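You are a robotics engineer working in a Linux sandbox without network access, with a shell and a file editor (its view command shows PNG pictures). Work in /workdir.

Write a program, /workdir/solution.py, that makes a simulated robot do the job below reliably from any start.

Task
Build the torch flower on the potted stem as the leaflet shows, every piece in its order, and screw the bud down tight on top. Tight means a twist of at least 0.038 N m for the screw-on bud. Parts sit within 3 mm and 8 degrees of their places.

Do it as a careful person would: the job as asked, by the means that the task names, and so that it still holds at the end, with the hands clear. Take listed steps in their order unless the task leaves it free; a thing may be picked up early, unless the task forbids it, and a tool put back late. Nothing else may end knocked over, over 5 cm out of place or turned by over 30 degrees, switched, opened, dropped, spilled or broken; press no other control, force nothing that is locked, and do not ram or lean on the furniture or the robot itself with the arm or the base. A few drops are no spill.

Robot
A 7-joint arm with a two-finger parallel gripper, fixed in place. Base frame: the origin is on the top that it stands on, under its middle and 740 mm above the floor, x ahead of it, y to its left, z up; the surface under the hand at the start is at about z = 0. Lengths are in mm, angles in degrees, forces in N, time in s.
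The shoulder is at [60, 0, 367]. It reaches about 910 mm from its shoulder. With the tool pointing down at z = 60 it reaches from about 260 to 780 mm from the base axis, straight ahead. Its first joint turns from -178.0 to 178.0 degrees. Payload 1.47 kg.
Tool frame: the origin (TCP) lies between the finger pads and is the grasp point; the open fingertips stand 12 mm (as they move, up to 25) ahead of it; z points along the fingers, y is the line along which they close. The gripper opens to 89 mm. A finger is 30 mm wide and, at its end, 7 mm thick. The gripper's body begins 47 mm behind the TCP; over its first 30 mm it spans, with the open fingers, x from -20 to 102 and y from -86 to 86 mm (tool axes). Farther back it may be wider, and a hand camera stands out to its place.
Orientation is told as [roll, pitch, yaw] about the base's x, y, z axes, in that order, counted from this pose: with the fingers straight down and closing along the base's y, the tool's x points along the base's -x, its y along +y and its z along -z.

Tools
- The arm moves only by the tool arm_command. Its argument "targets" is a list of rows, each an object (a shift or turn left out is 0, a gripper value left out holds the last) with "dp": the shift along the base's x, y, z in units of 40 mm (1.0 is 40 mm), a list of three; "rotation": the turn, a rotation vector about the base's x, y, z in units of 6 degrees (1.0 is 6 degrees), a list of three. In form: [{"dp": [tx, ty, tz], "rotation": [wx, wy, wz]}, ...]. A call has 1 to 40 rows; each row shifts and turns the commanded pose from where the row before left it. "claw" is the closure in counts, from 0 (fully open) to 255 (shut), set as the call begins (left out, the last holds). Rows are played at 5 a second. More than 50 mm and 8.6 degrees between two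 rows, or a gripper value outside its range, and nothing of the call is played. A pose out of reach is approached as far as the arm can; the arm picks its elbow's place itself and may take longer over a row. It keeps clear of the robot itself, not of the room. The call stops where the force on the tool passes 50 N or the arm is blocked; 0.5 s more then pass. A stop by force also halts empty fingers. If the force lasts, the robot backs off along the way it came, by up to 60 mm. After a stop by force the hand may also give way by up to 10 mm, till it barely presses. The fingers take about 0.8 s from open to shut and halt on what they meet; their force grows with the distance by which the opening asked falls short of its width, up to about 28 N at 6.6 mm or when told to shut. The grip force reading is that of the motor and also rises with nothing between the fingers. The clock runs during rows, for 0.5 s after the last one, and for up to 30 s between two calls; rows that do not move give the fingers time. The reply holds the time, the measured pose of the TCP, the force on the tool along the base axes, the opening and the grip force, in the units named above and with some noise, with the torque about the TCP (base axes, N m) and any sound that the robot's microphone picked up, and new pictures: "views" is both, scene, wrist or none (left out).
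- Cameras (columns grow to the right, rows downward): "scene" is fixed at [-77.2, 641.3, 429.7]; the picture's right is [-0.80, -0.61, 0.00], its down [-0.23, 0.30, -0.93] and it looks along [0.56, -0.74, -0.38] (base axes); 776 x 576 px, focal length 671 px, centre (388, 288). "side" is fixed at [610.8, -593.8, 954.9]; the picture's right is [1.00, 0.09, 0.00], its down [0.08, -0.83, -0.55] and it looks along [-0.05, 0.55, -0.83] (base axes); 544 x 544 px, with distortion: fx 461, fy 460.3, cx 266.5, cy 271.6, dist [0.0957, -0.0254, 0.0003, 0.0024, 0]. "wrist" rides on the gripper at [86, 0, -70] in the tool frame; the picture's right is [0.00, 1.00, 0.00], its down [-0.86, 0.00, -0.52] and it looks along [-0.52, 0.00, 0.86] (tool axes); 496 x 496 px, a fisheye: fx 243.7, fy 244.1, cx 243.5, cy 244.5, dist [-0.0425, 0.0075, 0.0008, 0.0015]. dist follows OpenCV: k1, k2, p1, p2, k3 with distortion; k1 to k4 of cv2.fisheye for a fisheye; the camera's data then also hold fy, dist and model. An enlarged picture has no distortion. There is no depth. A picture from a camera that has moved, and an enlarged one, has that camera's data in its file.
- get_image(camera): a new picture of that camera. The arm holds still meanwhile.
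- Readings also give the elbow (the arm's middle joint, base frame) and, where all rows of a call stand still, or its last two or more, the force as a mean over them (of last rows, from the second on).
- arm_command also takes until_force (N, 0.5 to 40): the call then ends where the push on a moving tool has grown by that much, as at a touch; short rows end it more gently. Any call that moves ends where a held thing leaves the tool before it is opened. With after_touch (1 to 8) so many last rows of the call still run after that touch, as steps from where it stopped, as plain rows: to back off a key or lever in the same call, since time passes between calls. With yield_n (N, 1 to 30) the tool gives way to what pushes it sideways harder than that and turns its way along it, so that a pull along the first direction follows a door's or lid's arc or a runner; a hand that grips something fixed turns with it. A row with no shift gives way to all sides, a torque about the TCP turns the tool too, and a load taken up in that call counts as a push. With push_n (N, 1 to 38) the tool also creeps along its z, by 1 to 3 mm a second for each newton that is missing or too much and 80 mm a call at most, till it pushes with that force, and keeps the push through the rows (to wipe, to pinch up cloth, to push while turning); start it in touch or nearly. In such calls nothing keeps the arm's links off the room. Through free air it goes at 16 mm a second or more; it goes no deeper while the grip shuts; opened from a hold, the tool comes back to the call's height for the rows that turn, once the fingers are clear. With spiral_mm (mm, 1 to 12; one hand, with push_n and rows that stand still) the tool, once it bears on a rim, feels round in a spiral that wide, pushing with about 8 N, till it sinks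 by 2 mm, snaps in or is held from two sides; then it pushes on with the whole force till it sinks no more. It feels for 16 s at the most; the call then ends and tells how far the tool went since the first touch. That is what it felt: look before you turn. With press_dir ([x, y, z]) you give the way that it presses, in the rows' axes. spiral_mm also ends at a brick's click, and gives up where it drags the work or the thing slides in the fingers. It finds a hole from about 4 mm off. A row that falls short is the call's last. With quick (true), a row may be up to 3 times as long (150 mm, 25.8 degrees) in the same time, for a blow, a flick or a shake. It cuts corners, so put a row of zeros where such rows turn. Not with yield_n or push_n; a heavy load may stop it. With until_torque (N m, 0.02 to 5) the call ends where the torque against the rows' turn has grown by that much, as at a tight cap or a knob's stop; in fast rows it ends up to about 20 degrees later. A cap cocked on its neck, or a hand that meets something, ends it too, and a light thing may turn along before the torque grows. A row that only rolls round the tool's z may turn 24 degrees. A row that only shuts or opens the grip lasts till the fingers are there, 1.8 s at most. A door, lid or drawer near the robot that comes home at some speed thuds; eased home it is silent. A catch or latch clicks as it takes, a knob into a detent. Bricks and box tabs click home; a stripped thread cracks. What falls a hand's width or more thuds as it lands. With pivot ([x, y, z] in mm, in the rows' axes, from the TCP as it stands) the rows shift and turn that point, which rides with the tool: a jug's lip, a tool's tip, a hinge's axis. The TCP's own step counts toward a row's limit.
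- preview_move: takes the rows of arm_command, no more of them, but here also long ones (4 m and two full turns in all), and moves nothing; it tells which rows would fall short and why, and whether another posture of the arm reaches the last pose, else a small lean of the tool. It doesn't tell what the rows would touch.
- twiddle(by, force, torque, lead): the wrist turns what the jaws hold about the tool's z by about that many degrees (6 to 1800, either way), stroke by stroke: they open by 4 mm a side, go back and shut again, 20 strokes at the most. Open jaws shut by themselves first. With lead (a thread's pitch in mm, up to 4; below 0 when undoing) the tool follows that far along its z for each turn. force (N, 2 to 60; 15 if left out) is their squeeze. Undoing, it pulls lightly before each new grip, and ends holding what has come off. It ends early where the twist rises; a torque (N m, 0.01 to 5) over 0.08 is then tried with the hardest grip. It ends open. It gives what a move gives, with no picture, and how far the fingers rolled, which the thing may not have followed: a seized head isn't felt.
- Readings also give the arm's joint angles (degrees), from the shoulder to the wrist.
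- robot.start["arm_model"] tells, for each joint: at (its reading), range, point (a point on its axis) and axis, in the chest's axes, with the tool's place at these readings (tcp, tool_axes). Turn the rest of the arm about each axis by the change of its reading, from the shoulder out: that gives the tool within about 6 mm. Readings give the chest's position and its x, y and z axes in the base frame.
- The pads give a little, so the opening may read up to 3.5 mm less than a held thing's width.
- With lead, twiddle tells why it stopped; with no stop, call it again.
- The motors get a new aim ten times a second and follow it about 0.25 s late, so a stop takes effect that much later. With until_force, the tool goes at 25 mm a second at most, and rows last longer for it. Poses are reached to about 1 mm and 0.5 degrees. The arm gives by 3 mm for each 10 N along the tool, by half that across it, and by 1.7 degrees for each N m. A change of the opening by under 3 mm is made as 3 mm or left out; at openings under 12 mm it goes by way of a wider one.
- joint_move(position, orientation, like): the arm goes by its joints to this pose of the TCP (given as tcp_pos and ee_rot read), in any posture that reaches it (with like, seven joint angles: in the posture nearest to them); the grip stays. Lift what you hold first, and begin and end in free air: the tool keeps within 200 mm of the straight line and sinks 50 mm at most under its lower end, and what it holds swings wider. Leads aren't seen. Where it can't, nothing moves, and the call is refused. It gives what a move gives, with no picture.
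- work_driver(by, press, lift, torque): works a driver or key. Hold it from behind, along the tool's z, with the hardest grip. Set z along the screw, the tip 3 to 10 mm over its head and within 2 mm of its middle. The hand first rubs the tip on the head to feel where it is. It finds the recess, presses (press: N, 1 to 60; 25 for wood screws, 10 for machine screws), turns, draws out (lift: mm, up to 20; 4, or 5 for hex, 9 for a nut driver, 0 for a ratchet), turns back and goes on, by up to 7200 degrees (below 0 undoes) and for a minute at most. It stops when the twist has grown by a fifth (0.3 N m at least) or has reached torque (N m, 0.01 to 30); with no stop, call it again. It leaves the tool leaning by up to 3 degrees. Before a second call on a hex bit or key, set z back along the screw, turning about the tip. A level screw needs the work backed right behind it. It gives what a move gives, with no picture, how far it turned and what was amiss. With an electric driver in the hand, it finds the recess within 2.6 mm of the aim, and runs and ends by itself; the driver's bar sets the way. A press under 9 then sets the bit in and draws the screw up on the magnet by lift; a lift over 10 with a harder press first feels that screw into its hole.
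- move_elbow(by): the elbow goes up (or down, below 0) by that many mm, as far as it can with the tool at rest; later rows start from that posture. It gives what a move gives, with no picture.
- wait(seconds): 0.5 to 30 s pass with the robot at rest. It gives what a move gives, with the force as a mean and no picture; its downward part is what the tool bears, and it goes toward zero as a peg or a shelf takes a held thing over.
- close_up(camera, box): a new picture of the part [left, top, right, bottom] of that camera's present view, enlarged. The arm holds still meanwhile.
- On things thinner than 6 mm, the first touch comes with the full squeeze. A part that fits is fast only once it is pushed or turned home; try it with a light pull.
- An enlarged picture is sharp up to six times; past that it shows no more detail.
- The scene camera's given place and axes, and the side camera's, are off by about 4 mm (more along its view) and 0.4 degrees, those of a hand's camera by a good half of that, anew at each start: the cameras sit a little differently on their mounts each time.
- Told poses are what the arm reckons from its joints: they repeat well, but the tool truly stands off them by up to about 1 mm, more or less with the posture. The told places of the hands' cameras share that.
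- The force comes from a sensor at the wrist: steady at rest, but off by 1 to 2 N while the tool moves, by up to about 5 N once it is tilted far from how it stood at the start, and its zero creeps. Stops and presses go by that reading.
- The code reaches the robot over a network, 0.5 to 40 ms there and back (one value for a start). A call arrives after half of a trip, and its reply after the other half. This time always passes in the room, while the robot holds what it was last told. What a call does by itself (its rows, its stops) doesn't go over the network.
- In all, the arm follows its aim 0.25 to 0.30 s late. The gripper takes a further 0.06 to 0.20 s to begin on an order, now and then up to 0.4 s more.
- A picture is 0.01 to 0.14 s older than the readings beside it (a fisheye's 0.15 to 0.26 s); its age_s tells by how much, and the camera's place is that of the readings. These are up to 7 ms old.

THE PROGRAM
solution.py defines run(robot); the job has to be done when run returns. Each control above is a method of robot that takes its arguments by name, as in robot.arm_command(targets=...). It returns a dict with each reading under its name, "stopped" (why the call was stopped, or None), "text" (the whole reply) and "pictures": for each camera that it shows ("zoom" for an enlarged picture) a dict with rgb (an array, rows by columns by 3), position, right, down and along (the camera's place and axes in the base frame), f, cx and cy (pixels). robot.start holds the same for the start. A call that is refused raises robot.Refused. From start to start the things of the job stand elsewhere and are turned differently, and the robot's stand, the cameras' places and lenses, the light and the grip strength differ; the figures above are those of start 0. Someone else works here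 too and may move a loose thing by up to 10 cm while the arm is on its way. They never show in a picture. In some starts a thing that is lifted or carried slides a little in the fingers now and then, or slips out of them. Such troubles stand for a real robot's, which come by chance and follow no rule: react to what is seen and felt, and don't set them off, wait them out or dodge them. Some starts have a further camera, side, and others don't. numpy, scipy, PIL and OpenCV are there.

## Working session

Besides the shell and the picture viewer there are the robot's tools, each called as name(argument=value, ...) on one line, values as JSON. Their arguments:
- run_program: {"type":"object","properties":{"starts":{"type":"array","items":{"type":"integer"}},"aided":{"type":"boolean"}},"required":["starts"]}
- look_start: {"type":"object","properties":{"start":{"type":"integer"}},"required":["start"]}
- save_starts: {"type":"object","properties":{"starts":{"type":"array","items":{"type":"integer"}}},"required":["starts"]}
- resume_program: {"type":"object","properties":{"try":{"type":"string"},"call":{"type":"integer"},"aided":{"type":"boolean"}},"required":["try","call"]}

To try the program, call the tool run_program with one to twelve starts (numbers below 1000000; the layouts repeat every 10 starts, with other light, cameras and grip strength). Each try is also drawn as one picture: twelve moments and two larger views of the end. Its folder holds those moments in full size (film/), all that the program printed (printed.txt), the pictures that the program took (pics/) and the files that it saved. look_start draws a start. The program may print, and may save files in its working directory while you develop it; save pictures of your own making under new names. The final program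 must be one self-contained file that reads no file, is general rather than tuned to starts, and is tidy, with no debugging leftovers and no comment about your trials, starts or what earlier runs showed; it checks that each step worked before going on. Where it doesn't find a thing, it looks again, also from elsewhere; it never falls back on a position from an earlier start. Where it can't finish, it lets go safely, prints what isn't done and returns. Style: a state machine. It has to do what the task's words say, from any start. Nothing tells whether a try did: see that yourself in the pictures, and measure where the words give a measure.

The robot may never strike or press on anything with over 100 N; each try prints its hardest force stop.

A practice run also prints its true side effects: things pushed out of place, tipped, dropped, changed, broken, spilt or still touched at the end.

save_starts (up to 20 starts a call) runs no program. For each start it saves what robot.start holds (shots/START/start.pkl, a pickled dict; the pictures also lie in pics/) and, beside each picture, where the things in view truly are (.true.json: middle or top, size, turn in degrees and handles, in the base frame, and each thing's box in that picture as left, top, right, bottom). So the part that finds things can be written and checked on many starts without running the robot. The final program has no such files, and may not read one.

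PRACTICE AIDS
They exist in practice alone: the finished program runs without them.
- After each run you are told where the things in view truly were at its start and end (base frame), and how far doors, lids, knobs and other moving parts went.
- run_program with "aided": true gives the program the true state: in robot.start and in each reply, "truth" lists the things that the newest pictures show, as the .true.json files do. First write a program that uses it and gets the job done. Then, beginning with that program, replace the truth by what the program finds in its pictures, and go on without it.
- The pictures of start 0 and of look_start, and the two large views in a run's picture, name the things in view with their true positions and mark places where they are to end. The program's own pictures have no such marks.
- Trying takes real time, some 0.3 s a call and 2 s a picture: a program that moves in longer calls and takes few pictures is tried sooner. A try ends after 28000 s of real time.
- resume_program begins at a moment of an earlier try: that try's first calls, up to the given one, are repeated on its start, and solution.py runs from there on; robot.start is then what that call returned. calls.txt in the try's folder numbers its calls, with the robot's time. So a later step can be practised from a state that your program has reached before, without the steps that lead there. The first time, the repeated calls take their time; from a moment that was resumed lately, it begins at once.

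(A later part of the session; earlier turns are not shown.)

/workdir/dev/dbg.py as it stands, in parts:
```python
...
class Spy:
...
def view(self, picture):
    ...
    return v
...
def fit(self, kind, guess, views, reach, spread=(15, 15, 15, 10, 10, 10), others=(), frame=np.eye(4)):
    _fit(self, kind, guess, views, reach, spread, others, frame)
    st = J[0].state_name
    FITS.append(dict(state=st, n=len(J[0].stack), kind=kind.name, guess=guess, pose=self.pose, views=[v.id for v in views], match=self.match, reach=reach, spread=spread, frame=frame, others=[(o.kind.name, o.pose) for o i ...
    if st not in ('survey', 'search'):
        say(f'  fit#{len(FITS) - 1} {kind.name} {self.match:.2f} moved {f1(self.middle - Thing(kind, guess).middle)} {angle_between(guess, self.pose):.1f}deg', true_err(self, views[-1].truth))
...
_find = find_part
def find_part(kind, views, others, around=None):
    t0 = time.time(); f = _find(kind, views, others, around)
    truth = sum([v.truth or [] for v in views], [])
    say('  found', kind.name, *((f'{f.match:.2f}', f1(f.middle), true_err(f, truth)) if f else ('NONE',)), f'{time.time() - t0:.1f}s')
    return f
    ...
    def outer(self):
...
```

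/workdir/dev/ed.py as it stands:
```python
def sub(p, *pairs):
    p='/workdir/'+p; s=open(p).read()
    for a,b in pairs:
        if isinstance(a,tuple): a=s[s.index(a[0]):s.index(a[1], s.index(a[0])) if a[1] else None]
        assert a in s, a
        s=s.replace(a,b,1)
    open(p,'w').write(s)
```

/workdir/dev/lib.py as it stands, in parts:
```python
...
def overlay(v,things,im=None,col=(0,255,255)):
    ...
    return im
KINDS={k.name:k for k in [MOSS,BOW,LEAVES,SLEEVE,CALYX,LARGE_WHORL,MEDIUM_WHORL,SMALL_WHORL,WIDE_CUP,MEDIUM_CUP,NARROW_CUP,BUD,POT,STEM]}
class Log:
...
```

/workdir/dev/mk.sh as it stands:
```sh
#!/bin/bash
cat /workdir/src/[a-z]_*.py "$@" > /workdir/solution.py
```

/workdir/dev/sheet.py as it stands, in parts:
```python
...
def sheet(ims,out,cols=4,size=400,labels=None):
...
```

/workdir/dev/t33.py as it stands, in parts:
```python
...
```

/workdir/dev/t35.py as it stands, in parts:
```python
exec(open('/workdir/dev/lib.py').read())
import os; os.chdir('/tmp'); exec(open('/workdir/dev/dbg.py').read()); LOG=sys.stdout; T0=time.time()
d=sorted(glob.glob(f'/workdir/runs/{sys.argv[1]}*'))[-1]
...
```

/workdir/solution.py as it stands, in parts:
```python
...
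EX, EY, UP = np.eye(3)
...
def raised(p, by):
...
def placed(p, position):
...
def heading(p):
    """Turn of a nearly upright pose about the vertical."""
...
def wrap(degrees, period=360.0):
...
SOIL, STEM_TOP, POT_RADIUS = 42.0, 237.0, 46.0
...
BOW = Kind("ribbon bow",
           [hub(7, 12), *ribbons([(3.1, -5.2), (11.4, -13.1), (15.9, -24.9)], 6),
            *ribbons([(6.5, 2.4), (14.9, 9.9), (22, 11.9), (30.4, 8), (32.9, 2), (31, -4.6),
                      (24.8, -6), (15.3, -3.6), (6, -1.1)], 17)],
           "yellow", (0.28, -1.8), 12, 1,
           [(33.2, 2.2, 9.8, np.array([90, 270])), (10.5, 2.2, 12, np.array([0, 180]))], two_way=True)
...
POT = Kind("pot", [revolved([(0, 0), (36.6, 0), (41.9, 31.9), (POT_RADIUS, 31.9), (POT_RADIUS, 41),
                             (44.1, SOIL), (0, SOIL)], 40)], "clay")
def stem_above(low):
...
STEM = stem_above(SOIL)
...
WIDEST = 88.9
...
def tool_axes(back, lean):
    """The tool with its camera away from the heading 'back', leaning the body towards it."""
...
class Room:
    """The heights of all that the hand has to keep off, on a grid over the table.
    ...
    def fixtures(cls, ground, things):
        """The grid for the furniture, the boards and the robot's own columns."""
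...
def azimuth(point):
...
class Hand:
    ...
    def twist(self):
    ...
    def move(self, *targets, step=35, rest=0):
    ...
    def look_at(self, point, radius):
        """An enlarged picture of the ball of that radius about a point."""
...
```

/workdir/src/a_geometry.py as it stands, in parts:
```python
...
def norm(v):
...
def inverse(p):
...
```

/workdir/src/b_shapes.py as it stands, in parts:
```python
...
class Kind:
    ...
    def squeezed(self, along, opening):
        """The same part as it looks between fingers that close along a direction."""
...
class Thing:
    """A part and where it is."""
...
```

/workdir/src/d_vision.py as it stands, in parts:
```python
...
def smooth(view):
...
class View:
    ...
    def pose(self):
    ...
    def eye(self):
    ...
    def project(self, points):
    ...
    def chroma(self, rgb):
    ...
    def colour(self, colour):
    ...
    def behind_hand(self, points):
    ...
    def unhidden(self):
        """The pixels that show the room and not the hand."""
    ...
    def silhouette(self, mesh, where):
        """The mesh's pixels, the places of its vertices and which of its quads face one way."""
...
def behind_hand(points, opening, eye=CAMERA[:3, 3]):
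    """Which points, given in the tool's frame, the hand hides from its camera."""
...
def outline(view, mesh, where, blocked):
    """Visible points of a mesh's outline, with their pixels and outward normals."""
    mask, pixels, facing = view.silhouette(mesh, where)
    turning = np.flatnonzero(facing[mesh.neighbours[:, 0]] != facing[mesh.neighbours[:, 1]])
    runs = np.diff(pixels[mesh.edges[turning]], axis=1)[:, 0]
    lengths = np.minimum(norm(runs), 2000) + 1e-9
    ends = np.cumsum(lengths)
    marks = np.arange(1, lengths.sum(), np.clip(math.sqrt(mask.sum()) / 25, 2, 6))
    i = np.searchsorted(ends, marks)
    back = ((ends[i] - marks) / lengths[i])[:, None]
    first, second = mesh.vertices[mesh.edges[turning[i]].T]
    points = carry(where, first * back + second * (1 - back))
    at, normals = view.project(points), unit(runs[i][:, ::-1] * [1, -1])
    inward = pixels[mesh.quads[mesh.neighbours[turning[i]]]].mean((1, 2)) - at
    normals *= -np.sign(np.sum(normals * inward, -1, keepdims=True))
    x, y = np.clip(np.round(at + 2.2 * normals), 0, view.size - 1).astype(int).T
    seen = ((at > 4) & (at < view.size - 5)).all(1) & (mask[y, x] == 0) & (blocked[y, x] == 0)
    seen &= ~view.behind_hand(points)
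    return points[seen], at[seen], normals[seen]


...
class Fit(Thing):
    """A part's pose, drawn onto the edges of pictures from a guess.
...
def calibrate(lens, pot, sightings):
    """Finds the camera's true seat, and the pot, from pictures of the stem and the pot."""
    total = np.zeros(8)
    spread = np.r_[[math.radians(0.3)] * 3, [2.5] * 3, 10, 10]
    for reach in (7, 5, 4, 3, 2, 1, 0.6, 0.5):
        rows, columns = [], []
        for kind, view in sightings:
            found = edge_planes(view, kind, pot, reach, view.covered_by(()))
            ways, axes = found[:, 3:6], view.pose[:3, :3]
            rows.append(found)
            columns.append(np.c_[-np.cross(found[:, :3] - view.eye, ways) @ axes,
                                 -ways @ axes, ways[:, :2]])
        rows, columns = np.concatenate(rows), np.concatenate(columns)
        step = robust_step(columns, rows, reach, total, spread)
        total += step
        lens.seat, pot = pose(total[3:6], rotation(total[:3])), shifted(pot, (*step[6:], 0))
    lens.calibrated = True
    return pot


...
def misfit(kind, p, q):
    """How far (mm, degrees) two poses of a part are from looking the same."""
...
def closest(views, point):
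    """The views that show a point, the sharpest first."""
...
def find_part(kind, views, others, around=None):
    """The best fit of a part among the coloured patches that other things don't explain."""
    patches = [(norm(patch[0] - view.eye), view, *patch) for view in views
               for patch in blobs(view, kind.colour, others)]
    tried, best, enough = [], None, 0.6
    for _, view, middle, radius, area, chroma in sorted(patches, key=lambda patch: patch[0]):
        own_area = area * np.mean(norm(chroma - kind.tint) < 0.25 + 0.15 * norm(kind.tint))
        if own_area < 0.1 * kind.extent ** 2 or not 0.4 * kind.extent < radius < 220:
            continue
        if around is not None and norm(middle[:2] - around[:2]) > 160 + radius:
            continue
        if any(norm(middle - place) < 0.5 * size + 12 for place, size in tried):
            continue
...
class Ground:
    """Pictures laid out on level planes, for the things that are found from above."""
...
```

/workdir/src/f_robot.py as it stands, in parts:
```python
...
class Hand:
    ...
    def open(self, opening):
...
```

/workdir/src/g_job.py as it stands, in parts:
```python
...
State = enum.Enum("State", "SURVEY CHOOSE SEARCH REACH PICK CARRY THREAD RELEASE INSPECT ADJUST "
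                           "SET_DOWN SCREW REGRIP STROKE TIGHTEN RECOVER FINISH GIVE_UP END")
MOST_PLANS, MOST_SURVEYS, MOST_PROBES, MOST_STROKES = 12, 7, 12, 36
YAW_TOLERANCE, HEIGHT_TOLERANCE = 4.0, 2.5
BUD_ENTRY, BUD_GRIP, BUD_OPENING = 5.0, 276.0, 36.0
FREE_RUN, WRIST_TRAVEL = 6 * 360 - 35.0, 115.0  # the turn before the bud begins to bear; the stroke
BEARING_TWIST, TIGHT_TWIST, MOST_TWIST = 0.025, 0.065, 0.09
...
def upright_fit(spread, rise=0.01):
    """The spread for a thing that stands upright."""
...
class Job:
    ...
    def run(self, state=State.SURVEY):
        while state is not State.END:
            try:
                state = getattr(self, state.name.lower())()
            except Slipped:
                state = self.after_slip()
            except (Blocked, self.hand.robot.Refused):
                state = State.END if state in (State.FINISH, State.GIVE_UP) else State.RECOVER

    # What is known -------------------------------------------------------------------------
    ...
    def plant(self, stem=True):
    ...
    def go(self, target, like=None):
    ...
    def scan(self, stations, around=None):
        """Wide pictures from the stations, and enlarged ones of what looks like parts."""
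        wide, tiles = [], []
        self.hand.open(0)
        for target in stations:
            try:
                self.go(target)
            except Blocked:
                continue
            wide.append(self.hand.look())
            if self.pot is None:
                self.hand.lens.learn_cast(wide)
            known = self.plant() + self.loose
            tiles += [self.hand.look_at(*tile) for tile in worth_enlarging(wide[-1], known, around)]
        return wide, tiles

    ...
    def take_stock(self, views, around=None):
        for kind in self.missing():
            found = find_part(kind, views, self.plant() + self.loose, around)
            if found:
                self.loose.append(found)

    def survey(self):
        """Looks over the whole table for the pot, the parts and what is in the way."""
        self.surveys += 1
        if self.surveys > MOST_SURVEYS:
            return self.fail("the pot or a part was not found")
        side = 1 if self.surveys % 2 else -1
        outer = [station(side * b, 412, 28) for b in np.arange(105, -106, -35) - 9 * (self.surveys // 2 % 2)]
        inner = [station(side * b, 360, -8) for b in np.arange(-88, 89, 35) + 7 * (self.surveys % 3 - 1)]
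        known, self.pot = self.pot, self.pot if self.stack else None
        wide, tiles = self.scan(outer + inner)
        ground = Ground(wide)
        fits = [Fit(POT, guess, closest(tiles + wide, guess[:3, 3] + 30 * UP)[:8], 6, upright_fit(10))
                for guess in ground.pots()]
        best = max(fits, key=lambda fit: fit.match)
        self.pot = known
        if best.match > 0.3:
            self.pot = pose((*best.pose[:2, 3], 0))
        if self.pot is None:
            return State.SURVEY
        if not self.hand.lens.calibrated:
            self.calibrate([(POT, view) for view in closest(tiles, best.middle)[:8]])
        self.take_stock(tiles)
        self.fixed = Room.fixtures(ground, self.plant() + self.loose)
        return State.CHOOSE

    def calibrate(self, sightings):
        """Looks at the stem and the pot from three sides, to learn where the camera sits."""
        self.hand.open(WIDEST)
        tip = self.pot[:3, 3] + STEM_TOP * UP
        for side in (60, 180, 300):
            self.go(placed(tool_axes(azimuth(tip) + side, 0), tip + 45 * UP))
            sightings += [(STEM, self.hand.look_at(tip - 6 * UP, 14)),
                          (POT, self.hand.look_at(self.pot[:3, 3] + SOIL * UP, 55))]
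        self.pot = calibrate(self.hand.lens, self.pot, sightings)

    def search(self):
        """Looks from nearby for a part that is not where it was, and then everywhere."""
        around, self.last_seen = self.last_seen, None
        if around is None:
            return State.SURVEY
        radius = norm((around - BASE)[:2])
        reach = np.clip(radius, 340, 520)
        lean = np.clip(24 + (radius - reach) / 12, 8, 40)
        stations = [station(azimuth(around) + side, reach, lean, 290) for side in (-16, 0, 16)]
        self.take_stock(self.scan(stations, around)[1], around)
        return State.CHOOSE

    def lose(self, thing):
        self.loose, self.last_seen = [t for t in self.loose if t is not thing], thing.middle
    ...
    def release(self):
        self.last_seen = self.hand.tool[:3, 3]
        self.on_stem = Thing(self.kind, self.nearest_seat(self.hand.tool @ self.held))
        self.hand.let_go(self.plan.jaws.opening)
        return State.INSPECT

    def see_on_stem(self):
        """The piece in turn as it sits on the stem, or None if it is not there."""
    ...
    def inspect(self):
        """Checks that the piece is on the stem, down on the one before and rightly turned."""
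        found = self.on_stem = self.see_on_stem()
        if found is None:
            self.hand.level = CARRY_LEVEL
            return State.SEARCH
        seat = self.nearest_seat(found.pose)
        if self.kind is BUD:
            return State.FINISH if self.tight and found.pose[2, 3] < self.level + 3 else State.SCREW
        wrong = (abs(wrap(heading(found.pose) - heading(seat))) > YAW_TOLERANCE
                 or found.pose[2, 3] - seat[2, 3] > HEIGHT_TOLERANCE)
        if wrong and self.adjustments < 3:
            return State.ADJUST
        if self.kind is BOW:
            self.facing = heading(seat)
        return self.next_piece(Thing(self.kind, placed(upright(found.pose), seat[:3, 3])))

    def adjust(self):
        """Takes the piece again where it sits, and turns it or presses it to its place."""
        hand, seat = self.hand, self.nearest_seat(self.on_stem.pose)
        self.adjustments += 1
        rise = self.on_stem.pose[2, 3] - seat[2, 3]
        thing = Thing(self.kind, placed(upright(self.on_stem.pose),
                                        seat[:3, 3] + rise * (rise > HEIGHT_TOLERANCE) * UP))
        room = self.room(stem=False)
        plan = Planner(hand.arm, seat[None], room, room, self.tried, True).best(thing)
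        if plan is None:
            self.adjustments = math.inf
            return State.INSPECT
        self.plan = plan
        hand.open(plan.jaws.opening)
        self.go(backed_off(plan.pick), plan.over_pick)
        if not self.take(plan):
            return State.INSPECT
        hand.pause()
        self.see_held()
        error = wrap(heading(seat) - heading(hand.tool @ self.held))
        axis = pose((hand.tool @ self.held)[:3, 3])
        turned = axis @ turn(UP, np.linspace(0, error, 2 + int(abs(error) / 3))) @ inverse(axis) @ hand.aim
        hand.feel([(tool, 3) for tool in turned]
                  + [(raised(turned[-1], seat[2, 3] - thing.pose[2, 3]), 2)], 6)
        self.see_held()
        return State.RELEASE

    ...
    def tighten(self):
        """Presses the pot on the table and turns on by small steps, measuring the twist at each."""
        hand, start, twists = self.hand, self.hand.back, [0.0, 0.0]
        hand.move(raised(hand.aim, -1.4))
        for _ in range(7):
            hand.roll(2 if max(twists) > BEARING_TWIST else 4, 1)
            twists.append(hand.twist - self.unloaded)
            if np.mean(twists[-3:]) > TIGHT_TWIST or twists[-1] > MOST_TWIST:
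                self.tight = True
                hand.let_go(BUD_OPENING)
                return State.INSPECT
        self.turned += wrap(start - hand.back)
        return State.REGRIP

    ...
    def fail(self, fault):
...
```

```bash
cd /workdir && for r in 61 64; do python dev/lg.py 028_start$r 'CHOOSE 13' 'THREAD 13' | cut -c1-170; grep "found screw" runs/028_start$r/log.txt | head -1; done; for r in 61 63 64; do python dev/lg.py 028_start$r 'CHOOSE 0' 'CHOOSE 13' | grep "plan cost" | cut -c1-70 | awk '{printf "%s/c%s/d%s ", $3,$9,$11}'; echo; grep RSS runs/028_start$r/log.txt; done
```

```text
CHOOSE 13 screw-on bud
  plan cost 5.3 lean 90 wtilt 17 contact 18.0 drop 0 brush 0.0 width 26.4 pick [470.9,136.2,36.2] |REACH
  fit#301 screw-on bud 0.25 moved [1.8,-1.2,-0.1] 1.5deg err[-9.1,-5.7,1.8] tilt 103.5/88 |SEARCH
  found screw-on bud 0.98 [476.1,145.2,10.2] err[-0.9,-0.8,-1.8] tilt 87.7/88  0.4s
CHOOSE 13 screw-on bud
  plan cost 3.8 lean 80 wtilt 8 contact 18.0 drop 0 brush 0.0 width 26.4 pick [476.3,141.8,31.4] |REACH
  fit#304 screw-on bud 0.97 moved [-0.4,1.4,0.2] 1.1deg err[-1.3,0.6,-1.6] tilt 88.8/88 |PICK |CARRY
   !REFUSED joint_move {[539.9,-109.1,310.1]} it found no way there; nothing moved
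  fit#305 screw-on bud 0.94 moved [0.3,-0.3,-0.1] 0.9deg err[-1.1,0.6,-1.4] tilt 1.5/1
  fit#306 stem 0.93 moved [1.0,-1.4,-0.4] 0.0deg err[0.9,-1.1]
  found screw-on bud 0.94 [466.1, 141.5, 13.9] err[-0.9, -0.5, -0.1] tilt 103.4/103  0.5s

CHOOSE 13 screw-on bud
  plan cost 3.0 lean 55 wtilt 22 contact 17.6 drop 0 brush 0.0 width 26.4 pick [250.2,285.4,33.8] |REACH
  fit#245 screw-on bud 0.55 moved [0.7,4.5,-0.1] 6.8deg err[-0.4,0.6,1.8] tilt 82.2/88 |SEARCH
  found screw-on bud 0.97 [252.1,288.9,12.1] err[-0.9,0.9,0.1] tilt 87.8/88  0.4s
CHOOSE 13 screw-on bud
  plan cost 4.0 lean 55 wtilt 33 contact 12.5 drop 0 brush 0.0 width 26.4 pick [251.3,290.7,33.9] |REACH
  fit#248 screw-on bud 0.71 moved [0.3,0.3,0.1] 0.5deg err[-0.6,1.2,0.2] tilt 87.4/88 |PICK |CARRY
  fit#249 screw-on bud 0.91 moved [0.3,-1.0,0.3] 1.6deg err[-0.5,0.0,0.4] tilt 0.9/1
  fit#250 stem 0.79 moved [0.5,1.1,-0.4] 0.0deg err[0.4,0.7]
  found screw-on bud 0.94 [251.9, 284.1, 13.8] err[-1.1, 0.1, 0.8] tilt 77.0/77  0.5s
15.1/c4.8/d75 9.5/c6.6/d0 9.1/c5.9/d0 5.8/c9.7/d22 16.1/c2.7/d0 7.1/c10.9/d0 16.0/c2.3/d0 7.2/c5.8/d0 7.2/c5.0/d0 8.8/c3.8/d0 3.9/c11.0/d0 4.2/c11.0/d0 4.3/c11.0/d0 
RSS 665 cpu 72 real 737
14.1/c3.4/d0 9.5/c6.6/d0 7.1/c5.9/d0 6.1/c9.7/d22 6.2/c5.8/d3 10.6/c3.8/d58 14.2/c3.1/d0 7.0/c5.8/d0 7.0/c5.6/d0 8.9/c3.8/d0 3.9/c11.0/d0 4.2/c11.0/d0 4.4/c11.0/d0 
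RSS 759 cpu 73 real 895
14.8/c4.8/d75 7.0/c9.5/d51 8.2/c5.9/d0 5.9/c9.7/d22 9.8/c3.1/d0 4.4/c9.7/d0 14.4/c3.1/d0 7.1/c5.8/d0 7.2/c4.9/d0 8.4/c3.8/d0 3.5/c11.0/d0 4.2/c11.0/d0 4.0/c11.0/d0 
RSS 618 cpu 70 real 806
```

```bash
cd /workdir && cat > dev/scan.py <<'E'
import sys,re,glob,numpy as np
for f in sorted(sum([glob.glob(f'/workdir/runs/{a}*/log.txt') for a in sys.argv[1:]],[])):
    st='';out=[];n=0;last=None
    for l in open(f):
        if l[0].isupper():
            if last: out.append(last); last=None
            st=l.split()[0]; n=l.split()[1]
        if '!EXC' in l: out.append(f'{n}:{st}:'+l.split()[1])
        m=re.match(r'  fit#\d+ (.*?) (\d\.\d\d) moved (\[.*?\]) (\S+)deg (err\[.*?\])?',l)
        if m:
            mv=np.linalg.norm(eval(m.group(3))); 
            if st=='REACH' and float(m.group(2))<0.4: out.append(f'{n}:reach {m.group(2)} {m.group(5)}')
            if st=='CARRY' and m.group(1)!='stem' and float(m.group(2))>0.7 and (mv>3.5 or float(m.group(4))>9): last=f'{n}:carry {m.group(2)} {mv:.1f}mm {m.group(4)}deg'
    print(f.split('/')[-2],n,out)
E
python dev/scan.py 01 02 | cut -c1-260
```

```text
010_start33 [] []
010_start37 [] []
011_start33 [('ribbon ['1:SET_DOWN:Slipped()', '2:carry 0.71 2.0mm 14.8deg', '2:carry 0.81 2.8mm 13.5deg', '4:carry 0.78 4.5mm 3.0deg', '11:CARRY:Blocked()', '11:RECOVER:Slipped()']
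012_start33 [] []
013_start23 [] []
014_start23 [] []
015_start23 [('ribbon ['6:CARRY:Blocked()', '6:SET_DOWN:Blocked()', '6:SET_DOWN:Blocked()', '6:SET_DOWN:Blocked()', '6:SET_DOWN:Blocked()', '6:SET_DOWN:Blocked()', '6:SET_DOWN:Blocked()', '6:SET_DOWN:Blocked()', '6:SET_DOWN:Blocked()', '6:SET_DOWN:Blocked()', 
015_start37 [] ['1:CARRY:Blocked()', '1:CARRY:Blocked()', '1:CARRY:Slipped()', '1:CARRY:Blocked()', '1:carry 0.92 5.1mm 2.3deg', '1:SET_DOWN:Slipped()', '1:RELEASE:Blocked()']
016_start43 [('ribbon ['5:carry 0.79 2.5mm 9.2deg']
016_start45 [] []
017_start43 [('ribbon []
018_start43 [('ribbon []
019_start43 [('ribbon []
020_start43 [('ribbon []
021_start43 [('ribbon []
022_start43 [('ribbon []
023_start43 [('ribbon []
024_start43 [('ribbon []
025_start43 [('ribbon []
026_start40 [('ribbon ['12:reach 0.22 err[-0.8, -2.8, 15.3]']
026_start41 0 []
026_start42 [('ribbon ['12:carry 0.74 8.0mm 7.8deg']
026_start44 0 []
026_start46 0 []
026_start47 [] []
026_start48 0 []
026_start49 0 []
026_start53 0 []
026_start55 0 []
027_start40 [('ribbon []
028_start61 [('ribbon ['12:carry 0.79 6.1mm 28.3deg', '13:reach 0.25 err[-9.1, -5.7, 1.8]']
028_start63 [('ribbon []
028_start64 [('ribbon []
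```

```bash
cd /workdir && cat > dev/stat.py <<'E'
import sys,re,glob,numpy as np,collections
D=collections.defaultdict(list)
for f in sorted(sum([glob.glob(f'/workdir/runs/{a}*/log.txt') for a in sys.argv[1:]],[])):
    st='';best=None
    for l in open(f):
        if l[0].isupper():
            if best: D[st,int(n)].append(best)
            best=None; st=l.split()[0]; n=l.split()[1]
        m=re.match(r'  fit#\d+ (.*?) (\d\.\d\d) moved',l)
        if m and st in('INSPECT','REACH','CARRY'):
            if m.group(1)=='stem': D['stem',int(n)].append(float(m.group(2)))
            else: best=max(best or 0,float(m.group(2)))
for st in('REACH','CARRY','stem','INSPECT'):
    print(st,' '.join(f"{n}:{min(D[st,n]):.2f}/{np.median(D[st,n]):.2f}".replace('0.','.') for n in range(14) if D[st,n]))
E
python dev/stat.py 016 026 028
```

```text
REACH 0:.71/.92 1:.45/.51 2:.96/.98 3:.94/.97 4:.94/.99 5:.60/.98 6:.98/.98 7:.98/.98 8:.97/.98 9:.95/.97 10:.97/.99 11:.92/.98 12:.22/.90 13:.25/.97
CARRY 0:.98/.99 1:.57/.77 2:.95/.98 3:.69/.98 4:.93/.97 5:.77/.96 6:.96/.97 7:.95/1.00 8:.99/.99 9:.96/.99 10:.89/.94 11:.93/.97 12:.68/.86 13:.90/.94
stem 0:.92/.93 1:.88/.93 2:.88/.90 3:.90/.92 4:.79/.84 5:.81/.92 6:.68/.93 7:.85/.89 8:.83/.91 9:.75/.84 10:.72/.84 11:.79/.86 12:.83/.89 13:.79/.93
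INSPECT 0:.94/.96 1:.78/.83 2:.92/.94 3:.70/.79 4:.90/.92 5:.72/.84 6:.91/.93 7:.95/.96 8:.97/.99 9:.93/.96 10:.82/.89 11:.88/.92 12:.88/.89 13:.87/.95
```

```bash
cd /workdir && cat > dev/t36.py <<'E'
exec(open('/workdir/dev/lib.py').read())
ims=[];lab=[]
for r in sys.argv[3:]:
    L=Log(r)
    for st in sys.argv[2].split(','):
        F=[(i,f) for i,f in enumerate(L.fits) if f['kind']==sys.argv[1] and f['state']==st]
        if not F: continue
        i,f=max(F,key=lambda p:p[1]['match']); v=L[f['views'][0]]
        im=overlay(v,[Thing(KINDS[f['kind']],f['pose'])]); c=v.project(Thing(KINDS[f['kind']],f['pose']).middle).astype(int)
        ims.append(im); lab.append(f"{r} {st} {f['match']:.2f}")
sheet(ims,'/workdir/v/a.png',3,480,lab)
E
python dev/t36.py 'ribbon bow' reach,carry,inspect 028_start61 028_start63; grep -h -A3 "^REACH 1 " runs/028*/log.txt | grep fit; grep -h "fit.*ribbon" runs/028*/log.txt | cut -c1-120
```

```text
  fit#175 ribbon bow 0.99 moved [-0.2, -0.5, -0.2] 0.3deg err[-3.7, -0.8, -0.7] tilt 0.2/0 yawerr 0.4
  fit#176 ribbon bow 0.93 moved [0.2, 0.1, 0.7] 0.5deg err[-0.6, 2.5, -0.6] tilt 0.2/0 yawerr -0.3
  fit#178 ribbon bow 0.83 moved [0.0, -0.1, -1.4] 0.5deg err[-1.0, 3.1, -1.4] tilt 0.4/0 yawerr 0.2
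  fit#166 ribbon bow 0.98 moved [-0.7, -0.0, 0.4] 0.3deg err[-0.2, 2.9, -0.2] tilt 0.1/0 yawerr 0.5
  fit#167 ribbon bow 0.96 moved [0.1, -0.0, 0.5] 0.4deg err[1.0, 1.7, 0.2] tilt 0.4/0 yawerr 0.0
  fit#169 ribbon bow 0.83 moved [0.0, -0.2, -0.6] 0.4deg err[1.0, 1.6, -0.6] tilt 0.4/0 yawerr -0.2
  fit#120 ribbon bow 0.45 moved [-0.2, 0.1, 0.1] 0.2deg err[1.7, -1.5, -0.1] tilt 23.1/23 
  fit#121 ribbon bow 0.58 moved [0.1, -0.5, 0.2] 9.7deg err[1.8, 0.6, 0.3] tilt 5.9/5 yawerr 0.1
  fit#122 ribbon bow 0.57 moved [0.1, -0.5, 0.3] 9.7deg err[1.8, 0.6, 0.4] tilt 6.0/5 yawerr 0.1
  fit#123 ribbon bow 0.57 moved [-0.5, 3.2, 4.9] 9.7deg err[1.8, 0.6, 0.3] tilt 6.1/5 yawerr 0.1
  fit#124 ribbon bow 0.14 moved [1.4, -1.7, -0.1] 5.8deg err[4.3, -7.9, -9.5] tilt 5.4/5 yawerr -10.0
  fit#125 ribbon bow 0.59 moved [-0.1, 1.0, 3.0] 21.1deg err[1.8, 0.6, 0.4] tilt 5.9/5 yawerr 0.1
  fit#126 ribbon bow 0.36 moved [-0.6, 4.5, 3.0] 8.6deg err[1.9, 0.4, -4.3] tilt 10.5/5 yawerr -0.5
  fit#127 ribbon bow 0.12 moved [1.2, -1.0, 0.1] 2.3deg err[4.4, -8.8, -12.0] tilt 15.4/5 yawerr -9.3
  fit#128 ribbon bow 0.57 moved [0.3, -1.3, -2.6] 11.2deg err[1.8, 0.6, 0.5] tilt 6.2/5 yawerr 0.1
  fit#129 ribbon bow 0.58 moved [-0.4, 2.3, 1.9] 11.1deg err[1.8, 0.6, 0.3] tilt 6.2/5 yawerr 0.1
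  fit#130 ribbon bow 0.20 moved [1.8, -0.1, -1.1] 16.4deg err[4.6, -5.5, -7.5] tilt 29.1/5 
  fit#131 ribbon bow 0.36 moved [-0.4, 3.2, 1.5] 18.9deg err[2.0, 0.3, -3.6] tilt 12.6/5 yawerr -0.4
  fit#132 ribbon bow 0.25 moved [1.6, -2.7, -1.2] 14.1deg err[4.6, -9.2, -11.0] tilt 43.6/5 
  fit#133 ribbon bow 0.24 moved [0.9, 1.0, 0.0] 12.6deg err[4.6, -9.1, -14.5] tilt 42.4/5 
  fit#134 ribbon bow 0.58 moved [0.3, -1.4, -6.0] 25.0deg err[1.8, 0.5, 0.6] tilt 6.4/5 yawerr 0.3
  fit#135 ribbon bow 0.58 moved [-0.3, 2.3, -1.5] 24.9deg err[1.8, 0.6, 0.4] tilt 6.5/5 yawerr 0.1
  fit#136 ribbon bow 0.28 moved [0.1, 4.1, 1.1] 11.5deg err[2.9, -1.3, -1.8] tilt 24.3/5 
  fit#138 ribbon bow 0.78 moved [-0.5, 0.6, -0.3] 4.9deg err[1.8, 1.7, -0.3] tilt 0.7/0 yawerr -0.2
  fit#139 ribbon bow 0.78 moved [-0.5, 0.6, -0.4] 16.9deg err[1.8, 1.7, -0.4] tilt 0.8/0 yawerr -0.2
  fit#140 ribbon bow 0.78 moved [-0.5, 0.6, -0.2] 7.2deg err[1.8, 1.8, -0.2] tilt 0.8/0 yawerr -0.2
  fit#141 ribbon bow 0.31 moved [-0.4, 0.6, 0.1] 7.5deg err[1.8, 1.8, 0.1] tilt 0.2/0 yawerr -36.5
  fit#142 ribbon bow 0.78 moved [-0.5, 0.6, -0.3] 19.1deg err[1.8, 1.8, -0.3] tilt 0.8/0 yawerr -0.2
  fit#143 ribbon bow 0.31 moved [-0.4, 0.6, 0.1] 4.4deg err[1.8, 1.8, 0.1] tilt 0.1/0 yawerr -36.6
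  fit#144 ribbon bow 0.24 moved [-0.1, -0.0, -0.6] 15.1deg err[2.1, 1.2, -0.6] tilt 6.5/0 yawerr 44.7
  fit#145 ribbon bow 0.31 moved [-0.4, 0.6, 0.0] 16.4deg err[1.8, 1.8, 0.0] tilt 0.1/0 yawerr -36.7
  fit#146 ribbon bow 0.25 moved [-0.1, -0.1, -0.8] 7.8deg err[2.1, 1.0, -0.8] tilt 7.6/0 yawerr 45.0
  fit#147 ribbon bow 0.29 moved [-0.5, 0.5, -0.8] 17.6deg err[1.8, 1.7, -0.8] tilt 0.2/0 yawerr -82.6
  fit#148 ribbon bow 0.24 moved [-0.2, -0.1, -0.7] 12.3deg err[2.1, 1.1, -0.7] tilt 7.0/0 yawerr 44.9
  fit#149 ribbon bow 0.29 moved [-0.5, 0.5, -0.7] 5.6deg err[1.8, 1.7, -0.7] tilt 0.2/0 yawerr -82.7
  fit#150 ribbon bow 0.28 moved [-0.5, 0.5, -0.4] 14.9deg err[1.7, 1.7, -0.4] tilt 0.3/0 yawerr 81.8
  fit#151 ribbon bow 0.29 moved [-0.5, 0.6, -0.6] 6.4deg err[1.8, 1.7, -0.6] tilt 0.2/0 yawerr -82.7
  fit#152 ribbon bow 0.28 moved [-0.5, 0.5, -0.3] 2.8deg err[1.7, 1.7, -0.3] tilt 0.3/0 yawerr 81.8
  fit#153 ribbon bow 0.29 moved [-0.5, 0.4, 0.5] 15.4deg err[1.7, 1.6, 0.5] tilt 1.2/0 yawerr -116.4
  fit#154 ribbon bow 0.28 moved [-0.5, 0.5, -0.3] 9.1deg err[1.7, 1.7, -0.3] tilt 0.3/0 yawerr 81.8
  fit#155 ribbon bow 0.29 moved [-0.5, 0.4, 0.4] 3.7deg err[1.7, 1.6, 0.4] tilt 1.3/0 yawerr -116.5
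  fit#156 ribbon bow 0.27 moved [-0.7, 0.7, -0.1] 12.7deg err[1.6, 1.9, -0.1] tilt 1.7/0 yawerr 115.5
  fit#157 ribbon bow 0.29 moved [-0.5, 0.4, 0.4] 8.6deg err[1.7, 1.6, 0.4] tilt 1.2/0 yawerr -116.6
  fit#158 ribbon bow 0.27 moved [-0.6, 0.7, -0.0] 1.8deg err[1.6, 1.9, -0.0] tilt 1.7/0 yawerr 115.6
  fit#159 ribbon bow 0.25 moved [-0.4, 0.6, 0.1] 16.1deg err[1.8, 1.7, 0.1] tilt 0.1/0 yawerr -153.1
  fit#160 ribbon bow 0.27 moved [-0.7, 0.7, -0.1] 11.4deg err[1.6, 1.8, -0.1] tilt 1.5/0 yawerr 115.6
  fit#161 ribbon bow 0.32 moved [-0.5, 0.6, -0.4] 13.0deg err[1.7, 1.7, -0.4] tilt 0.5/0 yawerr -162.0
  fit#162 ribbon bow 0.34 moved [-0.5, 0.6, 0.4] 22.7deg err[1.8, 1.8, 0.4] tilt 0.5/0 yawerr 161.7
  fit#163 ribbon bow 0.32 moved [-0.5, 0.6, -0.4] 1.2deg err[1.7, 1.7, -0.4] tilt 0.6/0 yawerr -162.2
  fit#164 ribbon bow 0.35 moved [-0.5, 0.5, 0.3] 11.0deg err[1.8, 1.7, 0.3] tilt 0.7/0 yawerr 161.9
  fit#165 ribbon bow 0.33 moved [-0.5, 0.5, -0.5] 10.9deg err[1.7, 1.7, -0.5] tilt 0.5/0 yawerr -162.1
  fit#166 ribbon bow 0.35 moved [-0.5, 0.6, 0.6] 1.2deg err[1.8, 1.7, 0.6] tilt 0.8/0 yawerr 162.1
  fit#167 ribbon bow 0.35 moved [-0.5, 0.6, 0.4] 13.0deg err[1.8, 1.7, 0.4] tilt 0.6/0 yawerr 162.0
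  fit#168 ribbon bow 0.78 moved [-0.4, 0.6, -6.8] 4.9deg err[1.8, 1.8, 0.2] tilt 0.8/0 yawerr -0.2
  fit#169 ribbon bow 0.78 moved [-0.4, 0.6, -6.8] 16.9deg err[1.8, 1.8, 0.2] tilt 0.8/0 yawerr -0.2
  fit#170 ribbon bow 0.78 moved [-0.4, 0.6, -6.8] 7.2deg err[1.8, 1.8, 0.2] tilt 0.8/0 yawerr -0.2
  fit#171 ribbon bow 0.31 moved [-0.3, 0.7, -5.0] 7.5deg err[2.0, 1.9, 2.0] tilt 0.3/0 yawerr -36.5
  fit#172 ribbon bow 0.78 moved [-0.4, 0.6, -6.8] 19.1deg err[1.8, 1.8, 0.2] tilt 0.8/0 yawerr -0.2
  fit#173 ribbon bow 0.31 moved [-0.3, 0.7, -5.0] 4.5deg err[2.0, 1.9, 2.0] tilt 0.3/0 yawerr -36.5
  fit#174 ribbon bow 0.24 moved [-0.1, 0.2, -5.2] 14.8deg err[2.2, 1.4, 1.8] tilt 5.7/0 yawerr 44.6
  fit#175 ribbon bow 0.31 moved [-0.3, 0.7, -5.0] 16.5deg err[2.0, 1.9, 2.0] tilt 0.3/0 yawerr -36.5
  fit#176 ribbon bow 0.24 moved [-0.0, 0.1, -5.4] 7.0deg err[2.2, 1.3, 1.6] tilt 6.8/0 yawerr 44.7
  fit#177 ribbon bow 0.29 moved [-0.3, 0.7, -5.7] 17.6deg err[1.9, 1.9, 1.3] tilt 0.1/0 yawerr -82.6
  fit#178 ribbon bow 0.25 moved [-0.1, 0.1, -5.3] 12.0deg err[2.2, 1.3, 1.7] tilt 6.1/0 yawerr 44.6
  fit#179 ribbon bow 0.29 moved [-0.3, 0.7, -5.7] 5.6deg err[1.9, 1.9, 1.3] tilt 0.1/0 yawerr -82.6
  fit#180 ribbon bow 0.28 moved [-0.4, 0.7, -5.4] 14.7deg err[1.9, 1.9, 1.6] tilt 0.3/0 yawerr 81.7
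  fit#181 ribbon bow 0.30 moved [-0.3, 0.7, -5.6] 6.4deg err[1.9, 1.9, 1.4] tilt 0.1/0 yawerr -82.7
  fit#182 ribbon bow 0.28 moved [-0.4, 0.7, -5.3] 2.8deg err[1.9, 1.8, 1.7] tilt 0.4/0 yawerr 81.8
  fit#183 ribbon bow 0.30 moved [-0.3, 0.6, -4.3] 15.4deg err[1.9, 1.7, 2.7] tilt 1.3/0 yawerr -116.4
  fit#184 ribbon bow 0.28 moved [-0.4, 0.7, -5.3] 9.1deg err[1.9, 1.9, 1.7] tilt 0.2/0 yawerr 81.8
  fit#185 ribbon bow 0.29 moved [-0.3, 0.6, -4.4] 3.6deg err[1.9, 1.7, 2.6] tilt 1.3/0 yawerr -116.4
  fit#186 ribbon bow 0.24 moved [-0.2, 0.1, -1.7] 12.4deg err[2.1, 1.3, 5.3] tilt 0.9/0 yawerr 115.4
  fit#187 ribbon bow 0.29 moved [-0.3, 0.6, -4.4] 8.7deg err[1.9, 1.7, 2.6] tilt 1.2/0 yawerr -116.4
  fit#188 ribbon bow 0.27 moved [-0.5, 0.8, -4.9] 1.7deg err[1.8, 2.0, 2.1] tilt 1.6/0 yawerr 115.6
  fit#189 ribbon bow 0.25 moved [-0.3, 0.7, -4.9] 16.0deg err[2.0, 1.9, 2.1] tilt 0.2/0 yawerr -153.1
  fit#190 ribbon bow 0.27 moved [-0.5, 0.8, -4.9] 11.5deg err[1.8, 2.0, 2.1] tilt 1.5/0 yawerr 115.6
  fit#191 ribbon bow 0.31 moved [-0.3, 0.7, -5.4] 12.9deg err[1.9, 1.9, 1.6] tilt 0.4/0 yawerr -161.9
  fit#192 ribbon bow 0.32 moved [-0.3, 0.7, -4.7] 22.5deg err[1.9, 1.9, 2.3] tilt 0.5/0 yawerr 161.4
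  fit#193 ribbon bow 0.32 moved [-0.4, 0.7, -5.5] 1.0deg err[1.9, 1.9, 1.5] tilt 0.3/0 yawerr -162.0
  fit#194 ribbon bow 0.35 moved [-0.3, 0.7, -4.6] 11.0deg err[1.9, 1.9, 2.4] tilt 0.8/0 yawerr 162.0
  fit#195 ribbon bow 0.33 moved [-0.4, 0.7, -5.3] 10.9deg err[1.9, 1.9, 1.7] tilt 0.5/0 yawerr -162.2
  fit#196 ribbon bow 0.35 moved [-0.3, 0.7, -4.5] 1.2deg err[1.9, 1.9, 2.5] tilt 0.7/0 yawerr 161.9
  fit#197 ribbon bow 0.35 moved [-0.3, 0.7, -4.5] 13.0deg err[1.9, 1.9, 2.5] tilt 0.9/0 yawerr 162.0
```

View /workdir/v/a.png

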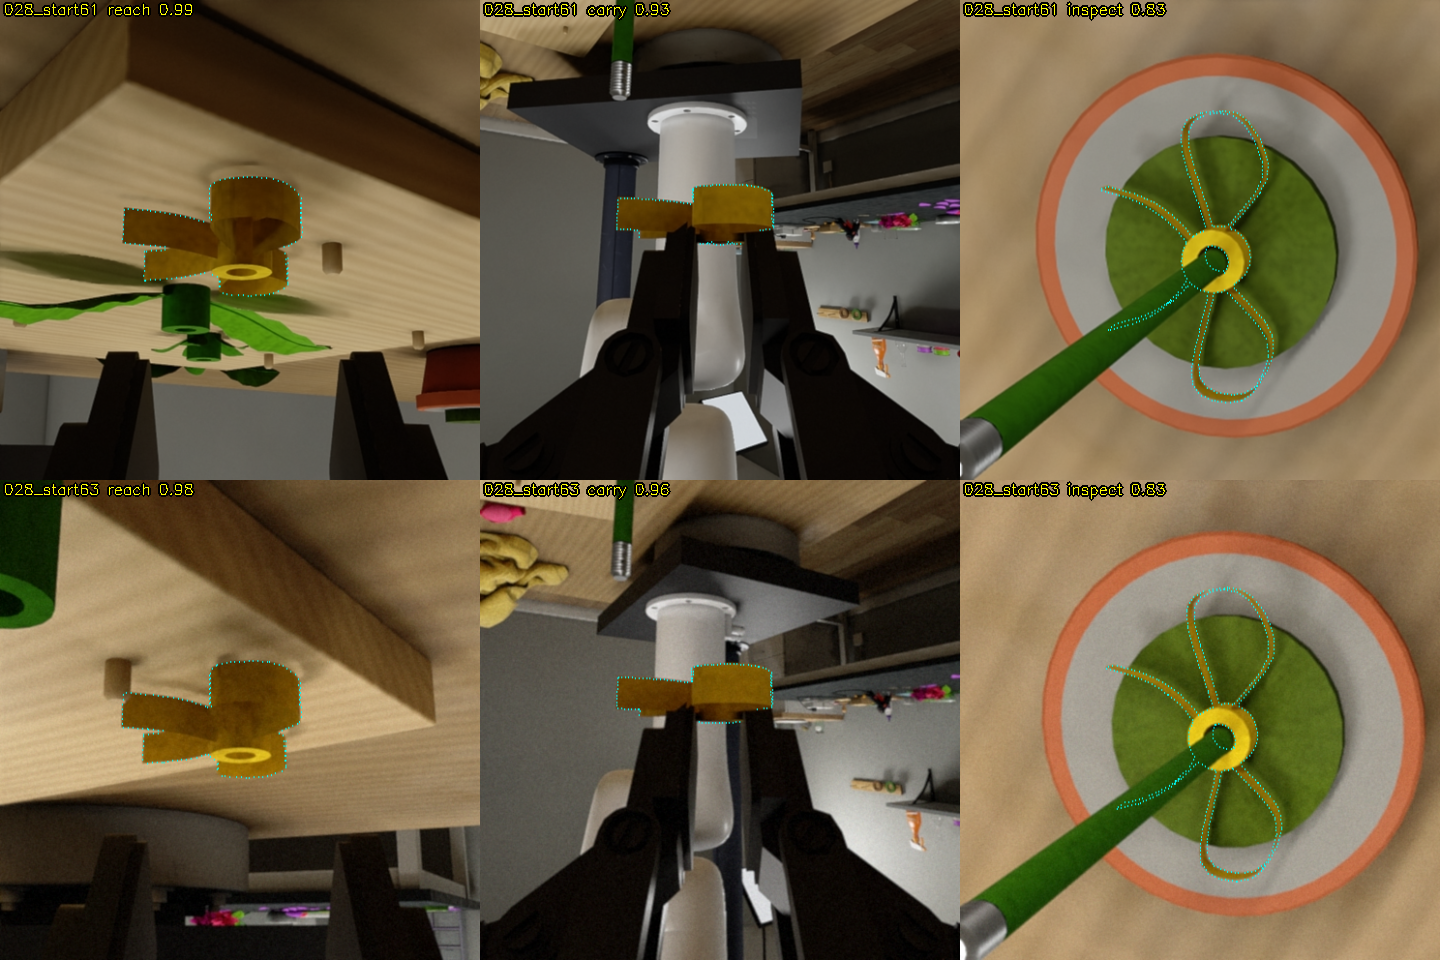

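```bash
cd /workdir && cat >> dev/t36.py <<'E'
if len(sys.argv)==4:
    ims2=[]
    for st in sys.argv[2].split(','):
        i,f=max([(i,f) for i,f in enumerate(L.fits) if f['kind']==sys.argv[1] and f['state']==st],key=lambda p:p[1]['match']); v=L[f['views'][0]]
        ims2.append(np.dstack([np.uint8(255*v.colour(KINDS[f['kind']].colour))]*3))
        m=v.silhouette(KINDS[f['kind']].mesh,f['pose'])[0]>0; m&=v.unhidden()>0; print(st,np.percentile(v.chroma(smooth(v))[m],[10,50,90],axis=0).T.round(2).tolist(),np.median(v.rgb[m],0))
    sheet(ims+ims2,'/workdir/v/a.png',len(ims),400,lab+lab)
E
python dev/t36.py 'ribbon bow' reach,carry 028_start64
```

```text
reach [[0.19, 0.22, 0.35], [-2.25, -1.28, -0.48]] [138. 109.  20.]
carry [[0.18, 0.38, 0.49], [-1.98, -1.23, -0.4]] [87. 53.  7.]
```

View /workdir/v/a.png

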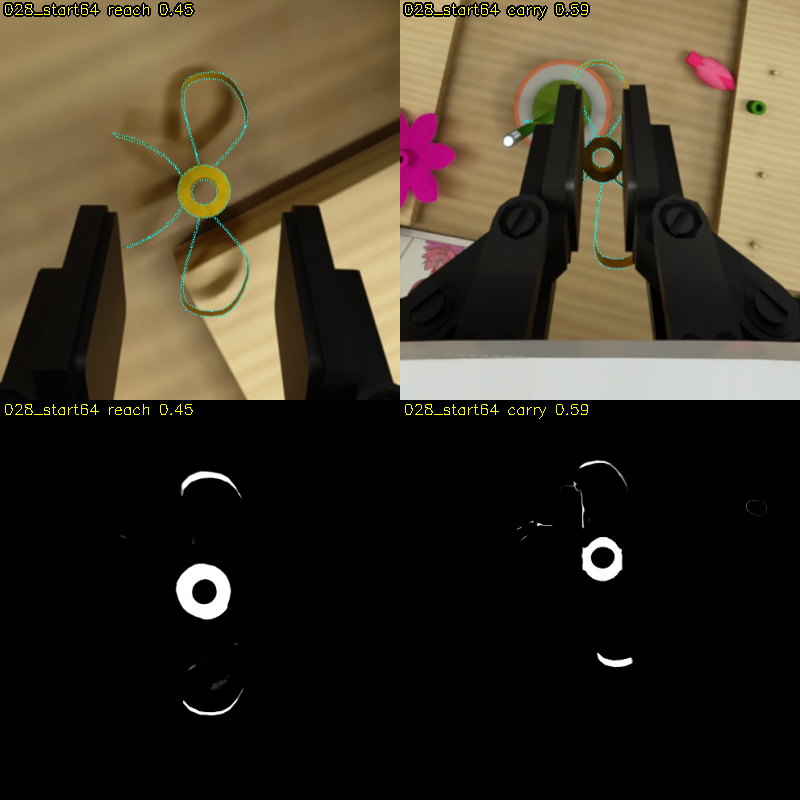

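```bash
cd /workdir && python - <<'E'
exec(open('dev/ed.py').read())
sub('src/d_vision.py',
('''    x, y = np.clip(np.round(at + 2.2 * normals), 0, view.size - 1).astype(int).T
    seen = ((at > 4) & (at < view.size - 5)).all(1) & (mask[y, x] == 0) & (blocked[y, x] == 0)
    seen &= ~view.behind_hand(points)
''','''    outer, inner = (tuple(np.clip(np.round(at + step * normals), 0, view.size - 1).astype(int).T[::-1])
                    for step in (2.2, -2.0))
    seen = ((at > 4) & (at < view.size - 5)).all(1) & (mask[inner] > mask[outer]) & (blocked[outer] == 0)
    seen &= ~view.behind_hand(points)
'''))
E
cat > dev/t37.py <<'E'
# refit regression: best logged fit per (state, piece)
exec(open('/workdir/dev/lib.py').read())
for r in sys.argv[1:]:
    L=Log(r); B={}; out=[]
    for f in L.fits:
        k=(f['state'],f['n'],f['kind'])
        if f['state'] in('reach','carry','inspect') and f['kind'] not in('stem',) and (k not in B or f['match']>B[k]['match']): B[k]=f
    for k,f in B.items():
        kind=KINDS[f['kind']]; V=[L[j] for j in f['views']]
        if k[0]=='carry': kind=kind.squeezed((inverse(V[0].tool)@f['guess'])[1,:3],V[0].opening)
        g=Fit(kind,f['guess'],V,f['reach'],f['spread'],[Thing(KINDS[n],p) for n,p in f['others']],f['frame'])
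        s,a=misfit(kind,f['pose'],g.pose)
        if abs(g.match-f['match'])>0.04 or s>0.3 or a>0.7: out.append(f"{k[0][:3]}{k[1]} {f['match']:.2f}>{g.match:.2f} {s:.1f}mm {a:.1f}d")
        L.c.clear()
    print(r,out)
E
python dev/t37.py 028_start61 028_start63 028_start64 026_start42 026_start40;  timeout 500 python dev/t33.py 026_start42 026_start40 028_start61 028_start63 028_start64
```

```text
028_start61 []
028_start63 []
028_start64 ['rea1 0.45>0.53 0.0mm 0.0d', 'car1 0.59>0.67 0.0mm 0.1d']
026_start42 ['car12 0.77>0.76 0.1mm 0.7d']
026_start40 []
026_start42 20s ['ribb 0.80 e3 t0/0', 'narr 0.72 e2 t0/0']
026_start40 23s ['narr 0.77 e1 t2/0']
028_start61 22s []
028_start63 22s ['narr 0.75 e2 t0/0']
028_start64 17s ['leaf 0.79 e2 t42/42', 'moss 0.76 e1 t1/0', 'narr 0.67 e4 t47/43']
```

```bash
cd /workdir && python - <<'E'
exec(open('dev/ed.py').read())
sub('src/d_vision.py',
('def find_part(kind, views, others, around=None):','def find_part(kind, views, others, around=None, enough=0.6):'),
('tried, best, enough = [], None, 0.6','tried, best = [], None'),
('    lens.calibrated = True\n',''))
sub('dev/dbg.py',('def find_part(kind, views, others, around=None):','def find_part(kind, views, others, around=None, enough=0.6):'),('_find(kind, views, others, around)','_find(kind, views, others, around, enough)'))
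sub('src/g_job.py',
('YAW_TOLERANCE, HEIGHT_TOLERANCE = 4.0, 2.5','''YAW_TOLERANCES = (3.2, 4, 5, 6, 7)  # what passes after no, one, two ... adjustments
HEIGHT_TOLERANCE = 2.5'''),
('''                state = State.END if state in (State.FINISH, State.GIVE_UP) else State.RECOVER
''','''                state = {State.GIVE_UP: State.FINISH, State.FINISH: State.END}.get(state, State.RECOVER)
'''),
('''            found = find_part(kind, views, self.plant() + self.loose, around)
''','''            found = find_part(kind, views, self.plant() + self.loose, around,
                              0.6 if self.surveys < 3 else 0.5)
'''),
(('        known, self.pot = self.pot, self.pot if self.stack else None','    def search(self):'),'''        wide, tiles = self.scan(outer + inner)
        ground = Ground(wide)
        if not self.find_pot(ground, tiles + wide):
            return State.SURVEY
        if not self.hand.lens.calibrated and not self.calibrate(tiles):
            return State.SURVEY
        self.take_stock(tiles)
        self.fixed = Room.fixtures(ground, self.plant() + self.loose)
        return State.CHOOSE

    def find_pot(self, ground, views):
        """Tells whether the pot shows anywhere; under the flower, only a little of it does."""
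        best, enough = None, 0.3
        for guess in [self.pot] * bool(self.stack) + list(ground.pots()):
            flower = [Thing(thing.kind, guess @ thing.pose) for thing in self.stack]
            fit = Fit(POT, guess, closest(views, guess[:3, 3] + 30 * UP)[:8], 6, upright_fit(10), flower)
            if fit.match > enough:
                best, enough = fit, fit.match + 0.15 * (guess is self.pot)
        if best:
            self.pot = pose((*best.pose[:2, 3], 0))
        return best is not None

    def calibrate(self, tiles):
        """Looks at the stem and the pot from three sides, to learn where the camera sits."""
        hand, (soil, tip) = self.hand, self.pot[:3, 3] + np.outer((SOIL, STEM_TOP), UP)
        pots, stems = closest(tiles, soil)[:8], []
        hand.open(WIDEST)
        for side in (60, 180, 300):
            self.go(placed(tool_axes(azimuth(tip) + side, 0), tip + 45 * UP))
            stems.append(hand.look_at(tip - 6 * UP, 14))
            pots.append(hand.look_at(soil, 55))
        self.pot = calibrate(hand.lens, self.pot, [(POT, v) for v in pots] + [(STEM, v) for v in stems])
        tops = [Fit(stem_above(210), self.pot, [view], 1.5, upright_fit(0.3)) for view in stems]
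        hand.lens.calibrated = min(top.match for top in tops) > 0.4
        if not hand.lens.calibrated:
            hand.lens.seat = np.eye(4)
        return hand.lens.calibrated

'''),
('''            known = self.plant() + self.loose
''','''            known = self.plant() * bool(self.stack) + self.loose
'''),
(('        wrong = (abs(wrap','        if self.kind is BOW:'),'''        if (abs(wrap(heading(found.pose) - heading(seat))) > YAW_TOLERANCES[self.adjustments]
                or found.pose[2, 3] - seat[2, 3] > HEIGHT_TOLERANCE):
            if self.adjustments + 1 == len(YAW_TOLERANCES):
                return self.fail("it does not sit right on the stem")
            return State.ADJUST
'''),
('''            self.adjustments = math.inf
''','''            self.adjustments = len(YAW_TOLERANCES) - 1
'''),
('''            return State.INSPECT
        return State.STROKE if''','''            return State.INSPECT
        hand.move(raised(hand.aim, -BUD_PRESS))
        return State.STROKE if'''),
('''        """Presses the pot on the table and turns on by small steps, measuring the twist at each."""''','''        """Presses the pot harder on the table and turns on by small steps, measuring the twist."""'''),
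('hand.move(raised(hand.aim, -1.4))','hand.move(raised(hand.aim, -BUD_PRESS))'),
('''TIGHT_TWIST or twists[-1] > MOST_TWIST:''','''TIGHT_TWIST or (twists[-1] > MOST_TWIST
                                                      and twists[-2] > BEARING_TWIST):'''),
('BUD_ENTRY, BUD_GRIP, BUD_OPENING = 5.0, 276.0, 36.0','BUD_ENTRY, BUD_GRIP, BUD_OPENING, BUD_PRESS = 5.0, 276.0, 36.0, 1.3'),
)
E
sed -i "s/if st not in ('survey', 'search'):/if st not in ('survey', 'search') or kind.name in ('pot', 'stem'):/" dev/dbg.py; bash dev/mk.sh dev/dbg.py; python -c "import ast;ast.parse(open('solution.py').read())"
```

```text
(no output)
```

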